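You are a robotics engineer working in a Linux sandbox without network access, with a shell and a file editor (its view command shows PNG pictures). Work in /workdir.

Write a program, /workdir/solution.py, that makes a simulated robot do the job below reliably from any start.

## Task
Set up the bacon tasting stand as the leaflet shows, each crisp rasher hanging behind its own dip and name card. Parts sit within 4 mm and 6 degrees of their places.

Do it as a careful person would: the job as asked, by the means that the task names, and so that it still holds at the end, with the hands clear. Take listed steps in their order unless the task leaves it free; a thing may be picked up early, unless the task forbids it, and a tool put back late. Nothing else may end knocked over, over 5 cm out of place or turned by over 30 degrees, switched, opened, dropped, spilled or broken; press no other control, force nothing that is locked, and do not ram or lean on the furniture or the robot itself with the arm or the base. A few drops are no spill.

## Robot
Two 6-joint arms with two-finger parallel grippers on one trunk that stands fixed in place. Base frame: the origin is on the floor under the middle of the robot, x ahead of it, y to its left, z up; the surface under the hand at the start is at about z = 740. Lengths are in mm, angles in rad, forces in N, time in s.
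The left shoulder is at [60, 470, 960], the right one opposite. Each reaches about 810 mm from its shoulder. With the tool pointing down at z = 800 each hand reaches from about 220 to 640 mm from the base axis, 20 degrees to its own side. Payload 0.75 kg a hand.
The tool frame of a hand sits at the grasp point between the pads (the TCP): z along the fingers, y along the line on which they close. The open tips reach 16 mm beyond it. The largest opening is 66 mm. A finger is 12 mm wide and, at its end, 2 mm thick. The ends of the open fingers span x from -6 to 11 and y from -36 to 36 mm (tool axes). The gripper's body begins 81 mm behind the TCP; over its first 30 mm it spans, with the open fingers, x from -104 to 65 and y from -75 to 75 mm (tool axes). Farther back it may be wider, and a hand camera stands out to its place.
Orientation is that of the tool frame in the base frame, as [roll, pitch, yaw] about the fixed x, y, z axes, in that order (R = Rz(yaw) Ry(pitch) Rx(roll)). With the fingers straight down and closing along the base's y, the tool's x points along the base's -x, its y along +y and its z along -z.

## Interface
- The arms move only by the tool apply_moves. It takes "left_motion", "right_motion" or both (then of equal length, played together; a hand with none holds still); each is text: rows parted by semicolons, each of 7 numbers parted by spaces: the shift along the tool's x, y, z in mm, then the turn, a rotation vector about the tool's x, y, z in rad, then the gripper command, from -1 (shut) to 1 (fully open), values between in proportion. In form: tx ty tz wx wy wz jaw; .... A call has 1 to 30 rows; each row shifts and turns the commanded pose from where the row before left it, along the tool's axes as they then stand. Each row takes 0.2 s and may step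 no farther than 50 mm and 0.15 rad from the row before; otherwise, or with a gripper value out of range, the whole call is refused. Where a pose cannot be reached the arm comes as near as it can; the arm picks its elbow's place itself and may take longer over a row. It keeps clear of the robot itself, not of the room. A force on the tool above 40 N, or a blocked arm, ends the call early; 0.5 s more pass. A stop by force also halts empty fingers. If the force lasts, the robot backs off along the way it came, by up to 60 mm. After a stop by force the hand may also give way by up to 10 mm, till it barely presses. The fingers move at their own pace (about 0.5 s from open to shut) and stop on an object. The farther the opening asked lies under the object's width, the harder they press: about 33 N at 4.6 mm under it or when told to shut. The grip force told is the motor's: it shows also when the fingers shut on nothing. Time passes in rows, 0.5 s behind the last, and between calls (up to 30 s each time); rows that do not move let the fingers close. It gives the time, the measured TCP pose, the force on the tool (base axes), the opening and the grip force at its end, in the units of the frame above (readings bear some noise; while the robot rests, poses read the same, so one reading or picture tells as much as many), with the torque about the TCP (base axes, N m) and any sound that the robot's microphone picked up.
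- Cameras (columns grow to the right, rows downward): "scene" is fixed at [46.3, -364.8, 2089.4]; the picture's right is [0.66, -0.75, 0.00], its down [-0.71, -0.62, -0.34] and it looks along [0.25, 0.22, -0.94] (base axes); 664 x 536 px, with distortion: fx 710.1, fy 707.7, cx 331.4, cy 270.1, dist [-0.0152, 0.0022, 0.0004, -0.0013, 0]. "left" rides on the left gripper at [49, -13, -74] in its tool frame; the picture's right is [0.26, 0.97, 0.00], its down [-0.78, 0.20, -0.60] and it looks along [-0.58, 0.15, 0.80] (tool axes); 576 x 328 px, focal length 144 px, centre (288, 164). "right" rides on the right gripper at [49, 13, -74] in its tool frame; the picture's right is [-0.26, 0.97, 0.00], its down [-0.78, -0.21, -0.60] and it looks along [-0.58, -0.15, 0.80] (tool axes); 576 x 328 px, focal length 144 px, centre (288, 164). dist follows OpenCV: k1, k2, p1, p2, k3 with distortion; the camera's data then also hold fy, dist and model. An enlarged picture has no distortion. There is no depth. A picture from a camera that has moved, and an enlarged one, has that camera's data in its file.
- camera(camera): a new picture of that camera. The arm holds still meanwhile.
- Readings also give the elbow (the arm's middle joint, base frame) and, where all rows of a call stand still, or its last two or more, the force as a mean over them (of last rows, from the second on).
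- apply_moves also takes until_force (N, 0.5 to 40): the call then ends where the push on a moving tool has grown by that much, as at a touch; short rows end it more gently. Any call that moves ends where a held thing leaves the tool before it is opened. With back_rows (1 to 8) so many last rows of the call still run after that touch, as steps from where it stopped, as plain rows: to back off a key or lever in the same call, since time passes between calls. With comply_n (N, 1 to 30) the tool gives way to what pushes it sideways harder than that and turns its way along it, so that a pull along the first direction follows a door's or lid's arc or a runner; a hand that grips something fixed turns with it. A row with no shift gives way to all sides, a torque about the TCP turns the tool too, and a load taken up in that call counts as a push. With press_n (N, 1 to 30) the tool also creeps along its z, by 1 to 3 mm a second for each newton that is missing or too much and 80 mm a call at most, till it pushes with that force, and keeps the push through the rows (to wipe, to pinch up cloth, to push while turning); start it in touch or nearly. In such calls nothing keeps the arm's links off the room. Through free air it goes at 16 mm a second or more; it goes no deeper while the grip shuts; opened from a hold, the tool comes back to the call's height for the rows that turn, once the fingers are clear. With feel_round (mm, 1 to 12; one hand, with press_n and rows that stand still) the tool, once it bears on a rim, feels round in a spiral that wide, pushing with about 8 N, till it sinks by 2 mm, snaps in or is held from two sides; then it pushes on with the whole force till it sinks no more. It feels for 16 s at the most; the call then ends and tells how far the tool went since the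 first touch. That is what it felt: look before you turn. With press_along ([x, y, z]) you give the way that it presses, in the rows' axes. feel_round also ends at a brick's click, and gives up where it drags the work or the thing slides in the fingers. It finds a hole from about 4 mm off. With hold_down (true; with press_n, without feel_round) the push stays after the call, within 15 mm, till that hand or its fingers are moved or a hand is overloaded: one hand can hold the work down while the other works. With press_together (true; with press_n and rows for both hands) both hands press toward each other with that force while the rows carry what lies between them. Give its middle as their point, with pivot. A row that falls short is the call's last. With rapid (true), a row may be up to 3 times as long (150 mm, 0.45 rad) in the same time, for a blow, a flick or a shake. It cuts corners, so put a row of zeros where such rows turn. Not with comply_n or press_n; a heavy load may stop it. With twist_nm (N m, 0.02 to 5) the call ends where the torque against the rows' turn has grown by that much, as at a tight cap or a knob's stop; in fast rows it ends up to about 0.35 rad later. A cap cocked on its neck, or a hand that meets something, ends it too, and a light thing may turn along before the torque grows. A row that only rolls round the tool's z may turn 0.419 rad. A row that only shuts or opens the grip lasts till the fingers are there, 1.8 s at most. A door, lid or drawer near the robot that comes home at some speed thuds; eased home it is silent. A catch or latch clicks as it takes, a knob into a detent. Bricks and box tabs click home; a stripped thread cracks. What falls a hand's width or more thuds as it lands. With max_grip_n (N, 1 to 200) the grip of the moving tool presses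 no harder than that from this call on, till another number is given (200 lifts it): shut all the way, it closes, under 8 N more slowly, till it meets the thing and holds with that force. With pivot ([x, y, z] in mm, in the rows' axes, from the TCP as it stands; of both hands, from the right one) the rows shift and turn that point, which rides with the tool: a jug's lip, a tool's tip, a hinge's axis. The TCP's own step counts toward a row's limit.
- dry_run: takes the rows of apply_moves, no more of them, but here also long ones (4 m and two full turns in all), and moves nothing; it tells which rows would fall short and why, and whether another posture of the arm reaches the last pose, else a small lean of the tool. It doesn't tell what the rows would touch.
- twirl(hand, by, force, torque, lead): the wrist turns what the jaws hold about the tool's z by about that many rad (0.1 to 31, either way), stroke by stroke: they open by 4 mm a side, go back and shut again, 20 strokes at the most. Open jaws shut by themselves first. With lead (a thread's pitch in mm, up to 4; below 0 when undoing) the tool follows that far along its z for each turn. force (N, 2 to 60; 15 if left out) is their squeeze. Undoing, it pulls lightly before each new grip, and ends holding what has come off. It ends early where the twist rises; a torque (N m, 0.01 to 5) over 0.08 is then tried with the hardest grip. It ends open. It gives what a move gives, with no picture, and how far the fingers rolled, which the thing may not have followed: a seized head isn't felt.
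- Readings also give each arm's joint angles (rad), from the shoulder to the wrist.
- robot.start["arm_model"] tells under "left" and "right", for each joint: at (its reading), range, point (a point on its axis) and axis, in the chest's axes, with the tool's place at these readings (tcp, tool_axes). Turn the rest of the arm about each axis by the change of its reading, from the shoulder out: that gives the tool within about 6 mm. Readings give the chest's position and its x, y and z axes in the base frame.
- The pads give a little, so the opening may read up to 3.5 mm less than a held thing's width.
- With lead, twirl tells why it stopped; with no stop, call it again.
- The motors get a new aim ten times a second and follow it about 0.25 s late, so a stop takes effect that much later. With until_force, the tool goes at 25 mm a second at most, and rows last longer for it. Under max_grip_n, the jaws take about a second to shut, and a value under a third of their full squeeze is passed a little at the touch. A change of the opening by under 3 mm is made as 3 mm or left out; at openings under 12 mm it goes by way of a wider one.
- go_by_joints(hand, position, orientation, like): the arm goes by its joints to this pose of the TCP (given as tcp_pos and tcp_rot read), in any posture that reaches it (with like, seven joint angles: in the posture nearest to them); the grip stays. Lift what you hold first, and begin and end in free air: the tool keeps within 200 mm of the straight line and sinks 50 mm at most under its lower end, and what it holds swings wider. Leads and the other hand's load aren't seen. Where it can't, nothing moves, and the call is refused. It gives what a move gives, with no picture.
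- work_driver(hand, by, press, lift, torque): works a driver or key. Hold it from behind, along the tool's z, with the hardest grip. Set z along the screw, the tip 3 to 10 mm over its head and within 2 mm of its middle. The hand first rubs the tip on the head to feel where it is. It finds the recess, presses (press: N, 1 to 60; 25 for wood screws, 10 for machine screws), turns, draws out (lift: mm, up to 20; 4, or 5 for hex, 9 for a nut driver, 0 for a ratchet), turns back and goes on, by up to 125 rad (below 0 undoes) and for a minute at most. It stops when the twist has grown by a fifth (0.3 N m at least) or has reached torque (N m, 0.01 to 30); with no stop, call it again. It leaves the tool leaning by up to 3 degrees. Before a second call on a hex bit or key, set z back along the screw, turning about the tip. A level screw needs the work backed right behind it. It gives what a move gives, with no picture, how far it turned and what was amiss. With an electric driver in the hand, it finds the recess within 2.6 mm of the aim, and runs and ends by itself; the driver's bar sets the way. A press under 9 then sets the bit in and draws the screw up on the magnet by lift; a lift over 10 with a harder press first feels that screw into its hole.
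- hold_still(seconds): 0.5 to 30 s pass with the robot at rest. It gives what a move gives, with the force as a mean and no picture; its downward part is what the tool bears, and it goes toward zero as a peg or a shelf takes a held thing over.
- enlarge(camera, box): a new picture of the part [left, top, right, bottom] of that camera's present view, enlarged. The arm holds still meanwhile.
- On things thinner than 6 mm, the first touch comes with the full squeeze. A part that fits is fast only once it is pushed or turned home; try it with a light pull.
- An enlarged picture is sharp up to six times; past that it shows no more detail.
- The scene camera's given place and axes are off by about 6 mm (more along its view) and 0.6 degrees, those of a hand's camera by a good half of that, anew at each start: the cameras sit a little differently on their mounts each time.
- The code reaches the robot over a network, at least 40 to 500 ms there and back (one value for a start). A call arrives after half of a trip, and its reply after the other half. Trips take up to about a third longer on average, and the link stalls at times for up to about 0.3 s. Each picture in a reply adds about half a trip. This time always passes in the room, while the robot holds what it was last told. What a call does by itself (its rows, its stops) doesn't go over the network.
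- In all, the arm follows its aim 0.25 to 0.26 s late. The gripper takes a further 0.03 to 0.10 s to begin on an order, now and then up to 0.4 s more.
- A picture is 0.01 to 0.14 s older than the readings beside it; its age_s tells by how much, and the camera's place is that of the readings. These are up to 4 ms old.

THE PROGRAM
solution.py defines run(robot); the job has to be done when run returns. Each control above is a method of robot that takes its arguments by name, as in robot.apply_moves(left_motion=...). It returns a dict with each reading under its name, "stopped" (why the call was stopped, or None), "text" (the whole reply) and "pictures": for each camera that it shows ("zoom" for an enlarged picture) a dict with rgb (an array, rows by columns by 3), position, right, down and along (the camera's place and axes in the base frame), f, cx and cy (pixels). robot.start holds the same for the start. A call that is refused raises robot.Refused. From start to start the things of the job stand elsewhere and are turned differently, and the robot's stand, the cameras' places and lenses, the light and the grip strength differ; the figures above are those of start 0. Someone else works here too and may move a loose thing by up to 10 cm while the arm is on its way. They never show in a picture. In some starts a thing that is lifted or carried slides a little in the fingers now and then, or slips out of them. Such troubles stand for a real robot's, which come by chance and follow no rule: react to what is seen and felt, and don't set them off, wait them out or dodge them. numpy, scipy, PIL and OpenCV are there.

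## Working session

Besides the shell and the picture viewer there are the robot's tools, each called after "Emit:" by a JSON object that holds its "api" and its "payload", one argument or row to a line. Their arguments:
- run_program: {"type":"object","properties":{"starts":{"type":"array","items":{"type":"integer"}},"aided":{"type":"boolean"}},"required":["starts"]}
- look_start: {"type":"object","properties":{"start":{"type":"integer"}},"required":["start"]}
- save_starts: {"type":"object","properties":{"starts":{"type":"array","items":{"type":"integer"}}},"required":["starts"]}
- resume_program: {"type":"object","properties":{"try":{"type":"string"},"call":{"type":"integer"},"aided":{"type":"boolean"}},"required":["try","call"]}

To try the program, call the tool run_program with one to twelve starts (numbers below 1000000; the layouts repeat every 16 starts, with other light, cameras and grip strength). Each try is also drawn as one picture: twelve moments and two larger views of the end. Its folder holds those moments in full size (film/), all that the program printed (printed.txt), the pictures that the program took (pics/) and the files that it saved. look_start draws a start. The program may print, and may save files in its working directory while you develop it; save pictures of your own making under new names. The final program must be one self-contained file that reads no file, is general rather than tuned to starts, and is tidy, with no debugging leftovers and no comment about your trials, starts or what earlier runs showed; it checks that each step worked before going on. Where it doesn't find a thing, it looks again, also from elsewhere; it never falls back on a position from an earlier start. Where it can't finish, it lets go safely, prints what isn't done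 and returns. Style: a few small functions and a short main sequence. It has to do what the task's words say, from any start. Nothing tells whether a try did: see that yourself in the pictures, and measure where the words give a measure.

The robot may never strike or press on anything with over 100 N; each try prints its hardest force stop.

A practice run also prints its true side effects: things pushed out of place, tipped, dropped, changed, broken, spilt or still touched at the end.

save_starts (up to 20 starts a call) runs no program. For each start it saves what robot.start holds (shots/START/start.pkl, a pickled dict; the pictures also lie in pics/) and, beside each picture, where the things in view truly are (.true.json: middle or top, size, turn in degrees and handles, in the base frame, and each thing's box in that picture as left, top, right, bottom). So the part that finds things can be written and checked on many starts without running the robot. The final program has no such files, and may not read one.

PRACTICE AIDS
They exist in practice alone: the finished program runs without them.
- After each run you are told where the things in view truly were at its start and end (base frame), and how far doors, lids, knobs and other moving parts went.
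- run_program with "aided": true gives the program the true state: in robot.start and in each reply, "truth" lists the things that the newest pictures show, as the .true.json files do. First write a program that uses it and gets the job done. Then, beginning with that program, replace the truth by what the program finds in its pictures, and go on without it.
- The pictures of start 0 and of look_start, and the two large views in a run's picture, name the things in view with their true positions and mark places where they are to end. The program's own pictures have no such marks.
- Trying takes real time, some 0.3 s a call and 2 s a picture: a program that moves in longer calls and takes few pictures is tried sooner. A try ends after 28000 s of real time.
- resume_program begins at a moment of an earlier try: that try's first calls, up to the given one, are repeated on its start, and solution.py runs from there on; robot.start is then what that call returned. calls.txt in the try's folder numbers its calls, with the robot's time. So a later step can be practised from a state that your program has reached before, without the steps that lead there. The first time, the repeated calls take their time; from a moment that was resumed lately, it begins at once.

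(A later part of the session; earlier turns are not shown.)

```bash
cd /workdir && ls -la . src dev runs tmp | head -150 && wc -l src/*.py dev/*.py
```

```text
.:
total 52
drwxr-xr-x  9 agent agent  4096 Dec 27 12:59 .
drwxr-xr-x 22 root  root   4096 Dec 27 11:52 ..
drwxr-xr-x  2 agent agent  4096 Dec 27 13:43 dev
drwxr-xr-x  2 agent agent  4096 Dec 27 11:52 pics
drwxr-xr-x 32 agent agent  4096 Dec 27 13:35 runs
drwxr-xr-x 18 agent agent  4096 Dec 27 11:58 shots
-rw-r--r--  1 agent agent 12898 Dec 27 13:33 solution.py
drwxr-xr-x  2 agent agent  4096 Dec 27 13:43 src
drwxr-xr-x  3 agent agent  4096 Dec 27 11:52 start0
drwxr-xr-x  2 agent agent  4096 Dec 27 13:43 tmp

dev:
total 108
drwxr-xr-x 2 agent agent 4096 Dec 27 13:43 .
drwxr-xr-x 9 agent agent 4096 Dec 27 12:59 ..
-rw-r--r-- 1 agent agent 1862 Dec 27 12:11 ba.py
-rw-r--r-- 1 agent agent  721 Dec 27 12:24 cal1.py
-rw-r--r-- 1 agent agent 1872 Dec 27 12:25 cal2.py
-rw-r--r-- 1 agent agent 1811 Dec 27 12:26 cal3.py
-rw-r--r-- 1 agent agent 1706 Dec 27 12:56 dyn.py
-rw-r--r-- 1 agent agent 1213 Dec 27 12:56 dyn2.py
-rw-r--r-- 1 agent agent 5961 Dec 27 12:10 fit0.py
-rw-r--r-- 1 agent agent 2043 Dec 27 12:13 kin0.py
-rw-r--r-- 1 agent agent  725 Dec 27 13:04 lay.py
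-rw-r--r-- 1 agent agent 1239 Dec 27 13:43 lib.py
-rw-r--r-- 1 agent agent  795 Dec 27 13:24 p_servo.py
-rw-r--r-- 1 agent agent 3915 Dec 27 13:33 p_survey.py
-rw-r--r-- 1 agent agent 2479 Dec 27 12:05 plib.py
-rw-r--r-- 1 agent agent  577 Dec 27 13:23 plot.py
-rw-r--r-- 1 agent agent 1778 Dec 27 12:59 probe_geo.py
-rw-r--r-- 1 agent agent 1767 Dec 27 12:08 util.py
-rw-r--r-- 1 agent agent  126 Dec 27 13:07 v1.py
-rw-r--r-- 1 agent agent  889 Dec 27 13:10 v2.py
-rw-r--r-- 1 agent agent  652 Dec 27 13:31 v3.py
-rw-r--r-- 1 agent agent  528 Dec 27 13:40 v4.py
-rw-r--r-- 1 agent agent  356 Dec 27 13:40 v5.py
-rw-r--r-- 1 agent agent  204 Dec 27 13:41 v6.py
-rw-r--r-- 1 agent agent 1234 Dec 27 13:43 v7.py
-rw-r--r-- 1 agent agent 1794 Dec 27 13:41 views.py

runs:
total 128
drwxr-xr-x 32 agent agent 4096 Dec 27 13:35 .
drwxr-xr-x  9 agent agent 4096 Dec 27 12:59 ..
drwxr-xr-x  3 agent agent 4096 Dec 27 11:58 002_start1
drwxr-xr-x  4 agent agent 4096 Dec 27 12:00 003_start0
drwxr-xr-x  4 agent agent 4096 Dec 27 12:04 004_start0
drwxr-xr-x  4 agent agent 4096 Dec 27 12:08 005_start0
drwxr-xr-x  4 agent agent 4096 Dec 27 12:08 005_start13
drwxr-xr-x  4 agent agent 4096 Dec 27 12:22 006_start10
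drwxr-xr-x  4 agent agent 4096 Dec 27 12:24 006_start5
drwxr-xr-x  4 agent agent 4096 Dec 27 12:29 007_start10
drwxr-xr-x  4 agent agent 4096 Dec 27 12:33 008_start10
drwxr-xr-x  4 agent agent 4096 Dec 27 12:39 009_start10
drwxr-xr-x  4 agent agent 4096 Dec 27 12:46 010_start10
drwxr-xr-x  4 agent agent 4096 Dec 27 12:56 011_start10
drwxr-xr-x  4 agent agent 4096 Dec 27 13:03 012_start10
drwxr-xr-x  4 agent agent 4096 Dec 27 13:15 013_start0
drwxr-xr-x  4 agent agent 4096 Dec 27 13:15 013_start13
drwxr-xr-x  4 agent agent 4096 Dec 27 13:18 014_start0
drwxr-xr-x  4 agent agent 4096 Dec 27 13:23 015_start0
drwxr-xr-x  4 agent agent 4096 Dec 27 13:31 016_start0
drwxr-xr-x  4 agent agent 4096 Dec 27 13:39 017_start1
drwxr-xr-x  4 agent agent 4096 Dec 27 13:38 017_start10
drwxr-xr-x  4 agent agent 4096 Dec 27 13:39 017_start11
drwxr-xr-x  4 agent agent 4096 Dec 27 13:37 017_start12
drwxr-xr-x  4 agent agent 4096 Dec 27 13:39 017_start2
drwxr-xr-x  4 agent agent 4096 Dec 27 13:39 017_start3
drwxr-xr-x  4 agent agent 4096 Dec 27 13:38 017_start4
drwxr-xr-x  4 agent agent 4096 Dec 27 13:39 017_start5
drwxr-xr-x  4 agent agent 4096 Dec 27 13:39 017_start6
drwxr-xr-x  4 agent agent 4096 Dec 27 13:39 017_start7
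drwxr-xr-x  4 agent agent 4096 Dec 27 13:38 017_start8
drwxr-xr-x  4 agent agent 4096 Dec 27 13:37 017_start9

src:
total 36
drwxr-xr-x 2 agent agent 4096 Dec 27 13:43 .
drwxr-xr-x 9 agent agent 4096 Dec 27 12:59 ..
-rw-r--r-- 1 agent agent 2664 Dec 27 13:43 a_base.py
-rw-r--r-- 1 agent agent 5466 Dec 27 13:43 b_things.py
-rw-r--r-- 1 agent agent 6463 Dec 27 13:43 c_vision.py
-rw-r--r-- 1 agent agent 6356 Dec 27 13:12 d_arm.py

tmp:
total 306832
drwxr-xr-x 2 agent agent      4096 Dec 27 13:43 .
drwxr-xr-x 9 agent agent      4096 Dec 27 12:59 ..
-rw-r--r-- 1 agent agent   3708932 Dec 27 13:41 a.png
-rw-r--r-- 1 agent agent   2652094 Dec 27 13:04 b.png
-rw-r--r-- 1 agent agent   1983384 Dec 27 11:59 m0.png
-rw-r--r-- 1 agent agent   2072362 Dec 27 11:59 m1.png
-rw-r--r-- 1 agent agent   2025429 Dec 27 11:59 m2.png
-rw-r--r-- 1 agent agent   1878226 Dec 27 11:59 m3.png
-rw-r--r-- 1 agent agent       778 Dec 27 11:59 mont.py
-rw-r--r-- 1 agent agent  59867444 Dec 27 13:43 mos.pkl
-rw-r--r-- 1 agent agent 112173416 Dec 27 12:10 sets.pkl
-rw-r--r-- 1 agent agent  63895580 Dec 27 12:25 sets_006_start10.pkl
-rw-r--r-- 1 agent agent  63895580 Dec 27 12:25 sets_006_start5.pkl
   97 src/a_base.py
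  128 src/b_things.py
  124 src/c_vision.py
  142 src/d_arm.py
   33 dev/ba.py
   14 dev/cal1.py
   33 dev/cal2.py
   34 dev/cal3.py
   29 dev/dyn.py
   22 dev/dyn2.py
  105 dev/fit0.py
   33 dev/kin0.py
   11 dev/lay.py
   19 dev/lib.py
   17 dev/p_servo.py
   65 dev/p_survey.py
   49 dev/plib.py
    9 dev/plot.py
   33 dev/probe_geo.py
   31 dev/util.py
    3 dev/v1.py
   16 dev/v2.py
   15 dev/v3.py
   10 dev/v4.py
    6 dev/v5.py
    4 dev/v6.py
   21 dev/v7.py
   28 dev/views.py
 1131 total
```

```bash
cd /workdir && cat src/a_base.py src/b_things.py
```

```text
"""Sets up the bacon tasting stand in the leaflet's order: cups, cards, posts, rail, rashers.

Lengths are in mm and poses are 4 x 4 matrices. Every thing is found by fitting a model of its
edges to the pictures; the arms are calibrated against the stand before the work begins.
"""
import itertools

import cv2
import numpy as np
from scipy.optimize import least_squares
from scipy.spatial import ConvexHull
from scipy.spatial.transform import Rotation

TABLE = 740.0
DEG = np.pi / 180
inv, norm = np.linalg.inv, np.linalg.norm


class Trouble(Exception):
    """A step did not work out."""


# ---------------------------------------------------------------- poses and kinematics

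def pose(rotation=np.eye(3), position=(0, 0, 0)):
    T = np.eye(4)
    T[:3, :3], T[:3, 3] = rotation, position
    return T


def rz(a):
    c, s = np.cos(a), np.sin(a)
    return np.array([[c, -s, 0], [s, c, 0], [0, 0, 1]])


def ry(a):
    c, s = np.cos(a), np.sin(a)
    return np.array([[c, 0, s], [0, 1, 0], [-s, 0, c]])


def turn(vector):
    return cv2.Rodrigues(np.array(vector, float))[0]


def rotvec(R):
    return Rotation.from_matrix(R).as_rotvec()


def at(x=0, y=0, z=0, yaw=0):
    return pose(rz(yaw), (x, y, z))


def twist(v):
    return pose(turn(v[:3]), v[3:6])


def carry(T, points):
    return np.asarray(points, float) @ T[:3, :3].T + T[:3, 3]


def wrap(angle):
    return (angle + np.pi) % (2 * np.pi) - np.pi


def yaw_of(T):
    return np.arctan2(T[1, 0], T[0, 0])


def lean_of(T):
    return np.arccos(np.clip(T[2, 2], -1, 1))


def grid(*axes):
    return np.array(list(itertools.product(*axes)), float)


UPPER_ARM, FOREARM, HAND = np.array([59.55, 0, 300]), 300.0, 199.7


def forward(q):
    """The tool's pose from the shoulder at these joint angles."""
    upper = rz(q[0]) @ ry(q[1])
    fore = upper @ ry(q[2])
    tool = fore @ rz(q[3]) @ ry(q[4]) @ rz(q[5])
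    return pose(tool, upper @ UPPER_ARM + FOREARM * fore[:, 2] + HAND * tool[:, 2])


def inverse(T):
    """The elbow-up joint angles of a tool pose; the elbow is straight where it is out of reach."""
    wrist, a, crank = T[:3, 3] - HAND * T[:3, 2], norm(UPPER_ARM), np.arctan2(*UPPER_ARM[::2])
    bend = np.arccos(np.clip((wrist @ wrist - a * a - FOREARM ** 2) / (2 * a * FOREARM), -1, 1))
    swing = np.arctan2(wrist[1], wrist[0])
    lift = np.arctan2(norm(wrist[:2]), wrist[2]) - np.arctan2(FOREARM * np.sin(bend), a + FOREARM * np.cos(bend))
    M = (rz(swing) @ ry(lift + bend)).T @ T[:3, :3]
    return np.array([swing, lift - crank, bend + crank, np.arctan2(M[1, 2], M[0, 2]),
                     np.arccos(np.clip(M[2, 2], -1, 1)), np.arctan2(M[2, 1], -M[2, 0])])



# ---------------------------------------------------------------- the things' shapes
# An edge is a row of: point, tangent, direction to the inside, colour step towards the inside.

def tone(*rgb):
    return np.array(rgb) / norm(rgb)


DARK, LIGHT, ANY = tone(-1, -1, -1), tone(1, 1, 1), np.zeros(3)
BRASS, WOOD, SAUCE = tone(.55, .25, -.8), tone(.5, -.1, -.85), tone(.1, -.3, -1)
FLAVOURS = ('maple', 'pepper', 'chilli', 'herb')
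COLUMNS = (-120, -40, 40, 120)
BOARD, WELL_Y, SLOT_Y, SOCKET_X, SOCKET_Y, SHOULDER = 22.0, -12.0, -68.0, 168.0, 50.0, 150.0


def stroke(a, b, inward, colour, spacing=4):
    a, b = np.array(a, float), np.array(b, float)
    n = max(3, int(norm(b - a) / spacing))
    t = (np.arange(n)[:, None] + .5) / n
    return np.hstack([a + t * (b - a), np.tile([*(b - a) / norm(b - a), *inward, *colour], (n, 1))])


def ring(centre, radius, colour, n=24):
    a = np.arange(n) * 2 * np.pi / n
    out = np.stack([np.cos(a), np.sin(a), 0 * a], 1)
    return np.hstack([centre + radius * out, out @ rz(-np.pi / 2), -out, np.tile(colour, (n, 1))])


def far(edges, eye, slope=0.0):
    """Those edges whose inside is turned to the eye; a negative slope takes more of them."""
    sight = eye - edges[:, :3]
    return edges[np.sum(sight * edges[:, 6:9], 1) > slope * abs(sight[:, 2])]


def near(edges, eye, slope=0.0):
    sight = eye - edges[:, :3]
    return edges[np.sum(sight * edges[:, 6:9], 1) <= slope * abs(sight[:, 2])]


def flanks(eye, x, radius, low, high, colour, spacing=3):
    """The two outlines of an upright cylinder at (x, 0)."""
    distance = np.hypot(eye[0] - x, eye[1])
    if distance < 1.3 * radius:
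        return np.zeros((0, 12))
    outs = [rz(np.arctan2(eye[1], eye[0] - x) + s * np.arccos(radius / distance))[:, 0] for s in (-1, 1)]
    return np.vstack([stroke(radius * o + [x, 0, low], radius * o + [x, 0, high], -o, colour, spacing) for o in outs])


def outline(eye, low, high, colour, spacing=4, along=(0, 1, 2)):
    """The outline of a box: the edges between a face that is turned to the eye and one that is not."""
    ends, found = np.array([low, high], float), [np.zeros((0, 12))]
    seen = np.array([eye < ends[0], eye > ends[1]])
    for k, s, t in itertools.product(along, (0, 1), (0, 1)):
        i, j = (k + 1) % 3, (k + 2) % 3
        if seen[s, i] != seen[t, j]:
            a, inward = ends.copy(), np.zeros(3)
            a[:, i], a[:, j], inward[i], inward[j] = ends[s, i], ends[t, j], 1 - 2 * s, 1 - 2 * t
            found.append(stroke(*a, inward, colour, spacing))
    return np.vstack(found)


def top_face(x, y, half_x, half_y, z, colour, spacing=4):
    return outline(np.array([x, y, z + 1e3]), (x - half_x, y - half_y, z), (x + half_x, y + half_y, z), colour, spacing)


def slots(eye, places, z):
    return near(np.vstack([top_face(x, y, 31.05, 4.8, z, LIGHT, 5) for x, y in places]), eye, 1e9)


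def stand_edges(eye):
    wells = far(np.vstack([ring((x, WELL_Y, BOARD - .4), 24, DARK, 32) for x in COLUMNS]), eye, .15)
    lips = np.vstack([top_face(x, SLOT_Y, 31.05, 4.8, 31.25, LIGHT, 5) for x in COLUMNS])
    return [far(top_face(0, 0, 190, 85, BOARD - .4, DARK, 7), eye), near(top_face(0, 0, 190, 85, 0, DARK, 14), eye, -.15),
            wells, wells * ([1] * 9 + [-1] * 3) - 12.4 * np.eye(12)[2], far(lips, eye, -.05),
            np.vstack([ring((x, SOCKET_Y, 36), 13, LIGHT) for x in (-SOCKET_X, SOCKET_X)]),
            np.vstack([ring((x, SOCKET_Y, 36), 9.6, DARK, 20) for x in (-SOCKET_X, SOCKET_X)])]


def cup_edges(eye):
    return [near(ring((0, 0, 35.5), 20.3, SAUCE, 36), eye), far(ring((0, 0, 32.5), 20.3, SAUCE, 36), eye),
            far(ring((0, 0, 35.3), 23, LIGHT, 36), eye, -.1), flanks(eye, 0, 23, 5, 33, ANY),
            near(ring((0, 0, 1), 22, ANY, 36), eye, -.2)]


def card_edges(eye):
    return [outline(eye, (-28, -1, 0), (28, 1, 44), ANY, 2)]


def post_edges(eye):
    return [flanks(eye, 0, 7, 3, SHOULDER, BRASS, 6), flanks(eye, 0, 3.5, SHOULDER + 3, 165, BRASS),
            far(ring((0, 0, SHOULDER), 7, BRASS), eye, -.1), near(ring((0, 0, .5), 6.8, ANY, 32), eye, -.1)]


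def rail_edges(eye):
    ends = (-SOCKET_X, SOCKET_X)
    rims = np.vstack([ring((x, 0, 14), 10, BRASS) for x in ends])
    return [outline(eye, (-156, -5, 2), (156, 5, 12), WOOD, 5, along=[0]), far(rims[abs(rims[:, 0]) > 160], eye, -.1),
            near(np.vstack([ring((x, 0, 0), 10, BRASS) for x in ends]), eye, -.15),
            np.vstack([ring((x, 0, 12), 4, DARK, 12) for x in ends])]


def rasher_edges(eye):
    return [np.vstack([stroke((s * 15, -6, 2), (s * 15, 6, 2), (-s, 0, 0), ANY, 1.2) for s in (-1, 1)]),
            outline(eye, (-13, -8.3, -14), (13, 8.3, 1), ANY, 2, along=[0])]


def holder_edges(eye):
    lips = np.vstack([top_face(0, y, 31.05, 4.8, 22, LIGHT, 8) for y in (-72, -24, 24, 72)])
    return [outline(eye, (-38, -96, 0), (38, 96, 12), WOOD, 6), lips]


def block_edges(eye):
    return [outline(eye, (-50, -22, 0), (50, 22, 30), WOOD)]


def rack_edges(eye):
    return [top_face(0, 0, 145, 40, 3, ANY, 8), outline(eye, (-130, -5, 107), (130, 5, 117), ANY, 8, along=[0])]


def finger_edges(gap):
    found = []
    for s in (-1, 1):
        y = s * gap / 2
        found += [stroke((6, y + s * 1.5, 15), (20, y + s * 16, -14), (-1, -s, 0), DARK, 2),
                  stroke((-5, y, 16), (5, y, 16), (0, 0, -1), DARK, 1),
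                  stroke((-6.5, y, 15), (-18, y + s * 1.9, -14), (1, 0, 0), DARK, 2)]
    return found
```

```bash
cd /workdir && cat src/c_vision.py src/d_arm.py
```

```text
# ---------------------------------------------------------------- seeing

class Solid:
    """A convex body."""

    def __init__(self, corners):
        self.corners = np.array(corners, float)
        self.planes = np.unique(ConvexHull(self.corners).equations.round(6), axis=0)

    def hides(self, eye, points):
        start = self.planes[:, :3] @ eye + self.planes[:, 3] - 0.7
        slope = (points - eye) @ self.planes[:, :3].T
        crossing = -start / np.where(slope == 0, 1e-9, slope)
        enters, leaves = np.where(slope < 0, crossing, 0).max(1), np.where(slope >= 0, crossing, 9).min(1)
        return (enters < leaves) & ((1 - enters) * norm(points - eye, axis=1) > 4)


class View:
    """A picture, its camera's pose, and the bodies that may stand in the way: (owner, pose, solid)."""

    def __init__(self, picture, T, bodies=()):
        self.T, self.bodies, self.f = T, bodies, picture['f']
        self.centre = np.array([picture['cx'], picture['cy']]) - 0.5
        self.rgb = cv2.GaussianBlur(picture['rgb'].astype(np.float32), (0, 0), 0.8)

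    def pixels(self, points):
        local = (points - self.T[:3, 3]) @ self.T[:3, :3]
        return local[..., :2] / np.maximum(local[..., 2:], 1) * self.f + self.centre

    def pixel_size(self, points):
        return np.maximum((points - self.T[:3, 3]) @ self.T[:3, 2], 1) / self.f

    def shows(self, points, owner=None):
        pixels = self.pixels(points)
        seen = ((pixels > 3) & (pixels < np.array(self.rgb.shape[1::-1]) - 4)).all(1)
        for other, T, solid in self.bodies:
            if other is not owner and seen.any():
                back = inv(T)
                seen[seen] = ~solid.hides(carry(back, self.T[:3, 3]), carry(back, points[seen]))
        return seen

    def edges(self, thing, T):
        """The thing's edges that this view should show if it stood at T."""
        edges = np.vstack(thing.edges(carry(inv(T), self.T[:3, 3])))
        return edges[self.shows(carry(T, edges[:, :3]), thing)]

    def normals(self, edges, T):
        """Where the edges lie in the picture, and the direction across them to the inside."""
        at_edge, ahead, inside = (self.pixels(carry(T, edges[:, :3] + 0.05 * d)) for d in (0, edges[:, 3:6], edges[:, 6:9]))
        across = (ahead - at_edge)[:, ::-1] * [-1, 1]
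        across *= np.sign(np.sum(across * (inside - at_edge), 1, keepdims=True))
        return at_edge, across / (norm(across, axis=1, keepdims=True) + 1e-12)

    def match(self, edges, T, reach):
        """For each edge the best colour step within reach (px): its pixel, its normal, and if there is one."""
        pixels, across = self.normals(edges, T)
        offsets = np.arange(-reach - 2, reach + 2.1, 0.5)
        profile = sample(self.rgb, pixels[:, None] + across[:, None] * offsets[:, None], cv2.INTER_CUBIC)
        steps = strength((profile[:, 2:] - profile[:, :-2]) / (profile.mean(1, keepdims=True) + 15), edges[:, None, 9:])
        before, here, after, offsets = steps[:, :-2], steps[:, 1:-1], steps[:, 2:], offsets[2:-2]
        merit = ((here > before) & (here >= after)) * np.minimum(here, 0.3) * np.exp(-0.5 * (offsets / reach) ** 2)
        best = np.arange(len(edges)), merit.argmax(1)
        shift = offsets[best[1]] + 0.25 * (before - after)[best] / np.minimum((before + after - 2 * here)[best], -1e-9)
        found = merit[best] > 0.035
        return pixels + across * np.where(found, shift, 0)[:, None], across, found


def sample(image, pixels, how=cv2.INTER_LINEAR):
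    return cv2.remap(image, pixels.astype(np.float32), None, how, borderMode=cv2.BORDER_REPLICATE)


def strength(steps, colour):
    """How far colour steps go the expected way; their size where any way will do."""
    return np.where(colour.any(-1), np.sum(steps * colour, -1), 0.7 * norm(steps, axis=-1))


def search(view, thing, poses, shifts, blur):
    """Tries each pose with each shift; gives the best (merit, pose) for each pose, best first."""
    sigma = max(1.0, blur / view.pixel_size(poses[0][:3, 3]))
    shade = cv2.GaussianBlur(np.log(view.rgb + 15), (0, 0), sigma)
    slope_x, slope_y = (cv2.Sobel(shade, -1, i, 1 - i, scale=sigma * 0.31) for i in (1, 0))
    results = []
    for T in poses:
        edges = view.edges(thing, T)
        edges = edges[::len(edges) // 70 + 1]
        if len(edges) < 6:
            continue
        across = view.normals(edges, T)[1].astype(np.float32)
        pixels = view.pixels(carry(T, edges[:, :3]) + shifts[:, None])
        steps = sample(slope_x, pixels) * across[:, :1] + sample(slope_y, pixels) * across[:, 1:]
        merit = np.clip(strength(steps, edges[:, 9:].astype(np.float32)), -0.1, 0.35).sum(1) / (len(edges) + 5)
        results.append((merit.max(), at(*shifts[merit.argmax()]) @ T))
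    return sorted(results, key=lambda r: -r[0])


def fit(views, thing, start, prior, doubt, reach):
    """Refines a pose, beginning with the edges within reach (mm). Doubt is the prior pose's standard
    deviation, in turn and shift on its own axes. Gives the pose and the share of edges that agree."""
    T, share = start, 0.0
    for span in reach * np.array([1, .7, .45, .3, .15, 0, 0]):
        seen = []
        for view in views:
            edges = view.edges(thing, T)
            if len(edges) > 3:
                size = np.median(view.pixel_size(carry(T, edges[:, :3])))
                grain = np.hypot(0.4, 0.15 / size)
                radius = np.clip(span / size, 1.5 + 2 * grain, 30)
                seen.append((view, edges[:, :3], *view.match(edges, T, radius), grain, radius / 4))
        if not seen:
            return start, 0.0

        def errors(U):
            return np.concatenate([np.sum((v.pixels(carry(U, p)) - m) * n, 1) for v, p, m, n, *_ in seen])
        found, grain, scale, count = np.hstack([np.broadcast_arrays(*s[4:], s[4].sum()) for s in seen])
        for _ in range(3):
            error, off = errors(T), inv(prior) @ T
            jacobian = np.stack([errors(T @ twist(d)) - error for d in np.eye(6) * 1e-4], 1) / 1e-4
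            weight = found / (1 + (error / scale) ** 2) / (grain ** 2 * np.maximum(1, count / 25))
            gradient = jacobian.T @ (weight * error) + np.r_[rotvec(off[:3, :3]), off[:3, 3]] / doubt ** 2
            T = T @ twist(-np.linalg.solve(jacobian.T * weight @ jacobian + np.diag(doubt ** -2.0), gradient))
        share = np.sum(found * (abs(errors(T)) < 2.5 * grain)) / (len(found) + 5)
    return T, share


# ---------------------------------------------------------------- the arms

DOWN = np.diag([-1.0, 1.0, -1.0])
LOWER = np.array([-2.9, -1.6, 0.55, -2.2, 0.27, -2.85])
UPPER = np.array([2.9, 1.12, 2.85, 2.2, 2.1, 2.85])


def matrix_of(picture):
    axes = np.stack([picture['right'], picture['down'], picture['along']], 1)
    return pose(Rotation.from_matrix(axes).as_matrix(), picture['position'])


def line(A, B, step=20.0):
    """The poses on the straight way from A to B."""
    shift, spin = B[:3, 3] - A[:3, 3], rotvec(A[:3, :3].T @ B[:3, :3])
    n = int(max(norm(shift) / step, norm(spin) / 0.12)) + 1
    return [pose(A[:3, :3] @ turn(spin * t), A[:3, 3] + shift * t) for t in np.arange(1, n + 1) / n]


def rows_between(A, B, jaw):
    rows = []
    for T in line(A, B, 45):
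        step, A = inv(A) @ T, T
        rows.append(' '.join('%.6f' % v for v in (*step[:3, 3], *rotvec(step[:3, :3]), jaw)))
    return rows


class Arm:
    """One arm. It corrects for its joints' zero errors, and learns how far each joint trails its
    command: by a sag, plus a play whose sign is that of the joint's last motion."""

    def __init__(self, robot, side):
        self.robot, self.side, self.sign = robot, side, 1 if side == 'left' else -1
        self.shoulder = np.array([60.0, 470 * self.sign, 960])
        self.zeros, self.opening = np.zeros(6), 66.0
        self.lag = np.array([[0, -5, 0, 0, 0, 0], [5, 14, 8.5, 6, 3, 6]]).T * 1e-3
        self.lag_doubt = np.tile(np.diag([4e-3, 2e-3]) ** 2, (6, 1, 1))
        self.read(robot.start)
        self.command = self.reading
        self.given_mount = inv(self.reading) @ matrix_of(robot.start['pictures'][side])
        self.mount = self.given_mount

    def read(self, reply):
        """Takes in a reply. The coarse joint readings are refined by the finer pose reading."""
        self.reading = pose(Rotation.from_euler('xyz', reply[self.side + '_tcp_rot']).as_matrix(),
                            reply[self.side + '_tcp_pos'])
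        self.gap = reply[self.side + '_finger_gap']
        coarse = np.delete(reply[self.side + '_joint angles'], 2) * np.where([1, 0, 0, 1, 0, 1], -self.sign, 1)

        def misfit(q):
            error = inv(self.reading) @ self.pose_at(q)
            return np.r_[(q - coarse) / 6e-4, rotvec(error[:3, :3]) / 1e-3, error[:3, 3] / 0.08]
        self.q = least_squares(misfit, coarse, max_nfev=3).x

    def pose_at(self, q):
        return at(*self.shoulder) @ forward(q)

    def angles_at(self, T):
        return inverse(at(*-self.shoulder) @ T)

    @property
    def tool(self):
        return self.pose_at(self.q + self.zeros)

    def strain(self, T):
        """How far (rad) the joints lie beyond their comfortable range at this pose; below 0 within it."""
        q = self.angles_at(T) - self.zeros
        return max((LOWER - q).max(), (q - UPPER).max())

    def send(self, rows):
        for i in range(0, len(rows), 30):
            reply = self.robot.apply_moves(**{self.side + '_motion': ';'.join(rows[i:i + 30])})
            if reply['stopped']:
                break
        self.read(reply)
        if reply['stopped']:
            self.command = self.reading
            self.lag_doubt[:, 0, 0] = 1e-4
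            raise Trouble('the %s arm was stopped: %s' % (self.side, reply['stopped']))

    def follow(self, poses, learn=True):
        """Moves through the poses and then slackens, so that friction holds the joints still."""
        rows, jaw, start, last, way = [], self.opening / 33 - 1, self.q, self.q, np.zeros(6)
        for T in poses:
            q = self.angles_at(T) - self.zeros
            moving = abs(q - last) > 5e-4
            way, last = np.where(moving, np.sign(q - last), way), np.where(moving, q, last)
            aim = q + self.lag[:, 0] + way * self.lag[:, 1]
            rows += rows_between(self.command, self.pose_at(aim), jaw)
            self.command = self.pose_at(aim)
        slack = self.pose_at(q + self.lag[:, 0])
        rows += rows_between(self.command, self.command, jaw) * 2 + rows_between(self.command, slack, jaw)
        self.command = slack
        self.send(rows)
        if learn:
            self.learn(aim - self.q, way, norm(q - start))

    def learn(self, trailing, way, distance):
        self.lag_doubt += np.diag([5e-4 + 3e-3 * min(distance, 1), 2e-4 + 1e-3 * min(distance, 1)]) ** 2
        for j in np.flatnonzero(way):
            h, P = np.array([1, way[j]]), self.lag_doubt[j]
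            gain = P @ h / (h @ P @ h + 1e-6)
            self.lag[j] += gain * (trailing[j] - h @ self.lag[j])
            self.lag_doubt[j] = P - np.outer(gain, h @ P)

    def miss(self, T, point=(0, 0, 0)):
        """How far a point that rides with the tool lies from where pose T would put it."""
        return carry(self.tool, point) - carry(T, point)

    def settle(self, T, within=0.6, point=(0, 0, 0)):
        for _ in range(6):
            if norm(self.miss(T, point)) < within and norm(self.miss(T)) < 2 * within:
                return
            self.follow(line(self.tool, T))

    def grip(self, opening, force=200):
        self.opening = opening
        rows = rows_between(self.command, self.command, opening / 33 - 1) * 6
        self.read(self.robot.apply_moves(**{self.side + '_motion': ';'.join(rows)}, max_grip_n=force))

    def polar(self, T):
        """A pose as swing, radius and height about the shoulder, heading from the swing, and lean."""
        x, y, z = T[:3, 3] - self.shoulder
        swing, upright = np.arctan2(y, x), T[:3, :3] @ DOWN
        heading = np.arctan2(upright[1, 0] - upright[0, 1], upright[0, 0] + upright[1, 1])
        return np.r_[swing, np.hypot(x, y), z, wrap(heading - swing), rotvec(rz(-heading) @ upright)[:2]]

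    def unpolar(self, p):
        return pose(rz(p[0] + p[3]) @ turn([*p[4:], 0]) @ DOWN, self.shoulder + rz(p[0]) @ [p[1], 0, p[2]])

    def arc(self, A, B):
        """The poses on the way round the shoulder from A to B, eased at both ends."""
        a, b = self.polar(A), self.polar(B)
        n = int(np.max(abs(b - a) * [max(a[1], b[1]) / 24, 1 / 24, 1 / 24, 10, 10, 10])) + 2
        t = np.arange(1, n + 1) / n
        return [self.unpolar(a + (b - a) * s) for s in t - np.sin(2 * np.pi * t) / 16]

    @property
    def parked(self):
        return self.unpolar([self.sign * np.pi / 2, 300, 120, 0, 0, 0])
```

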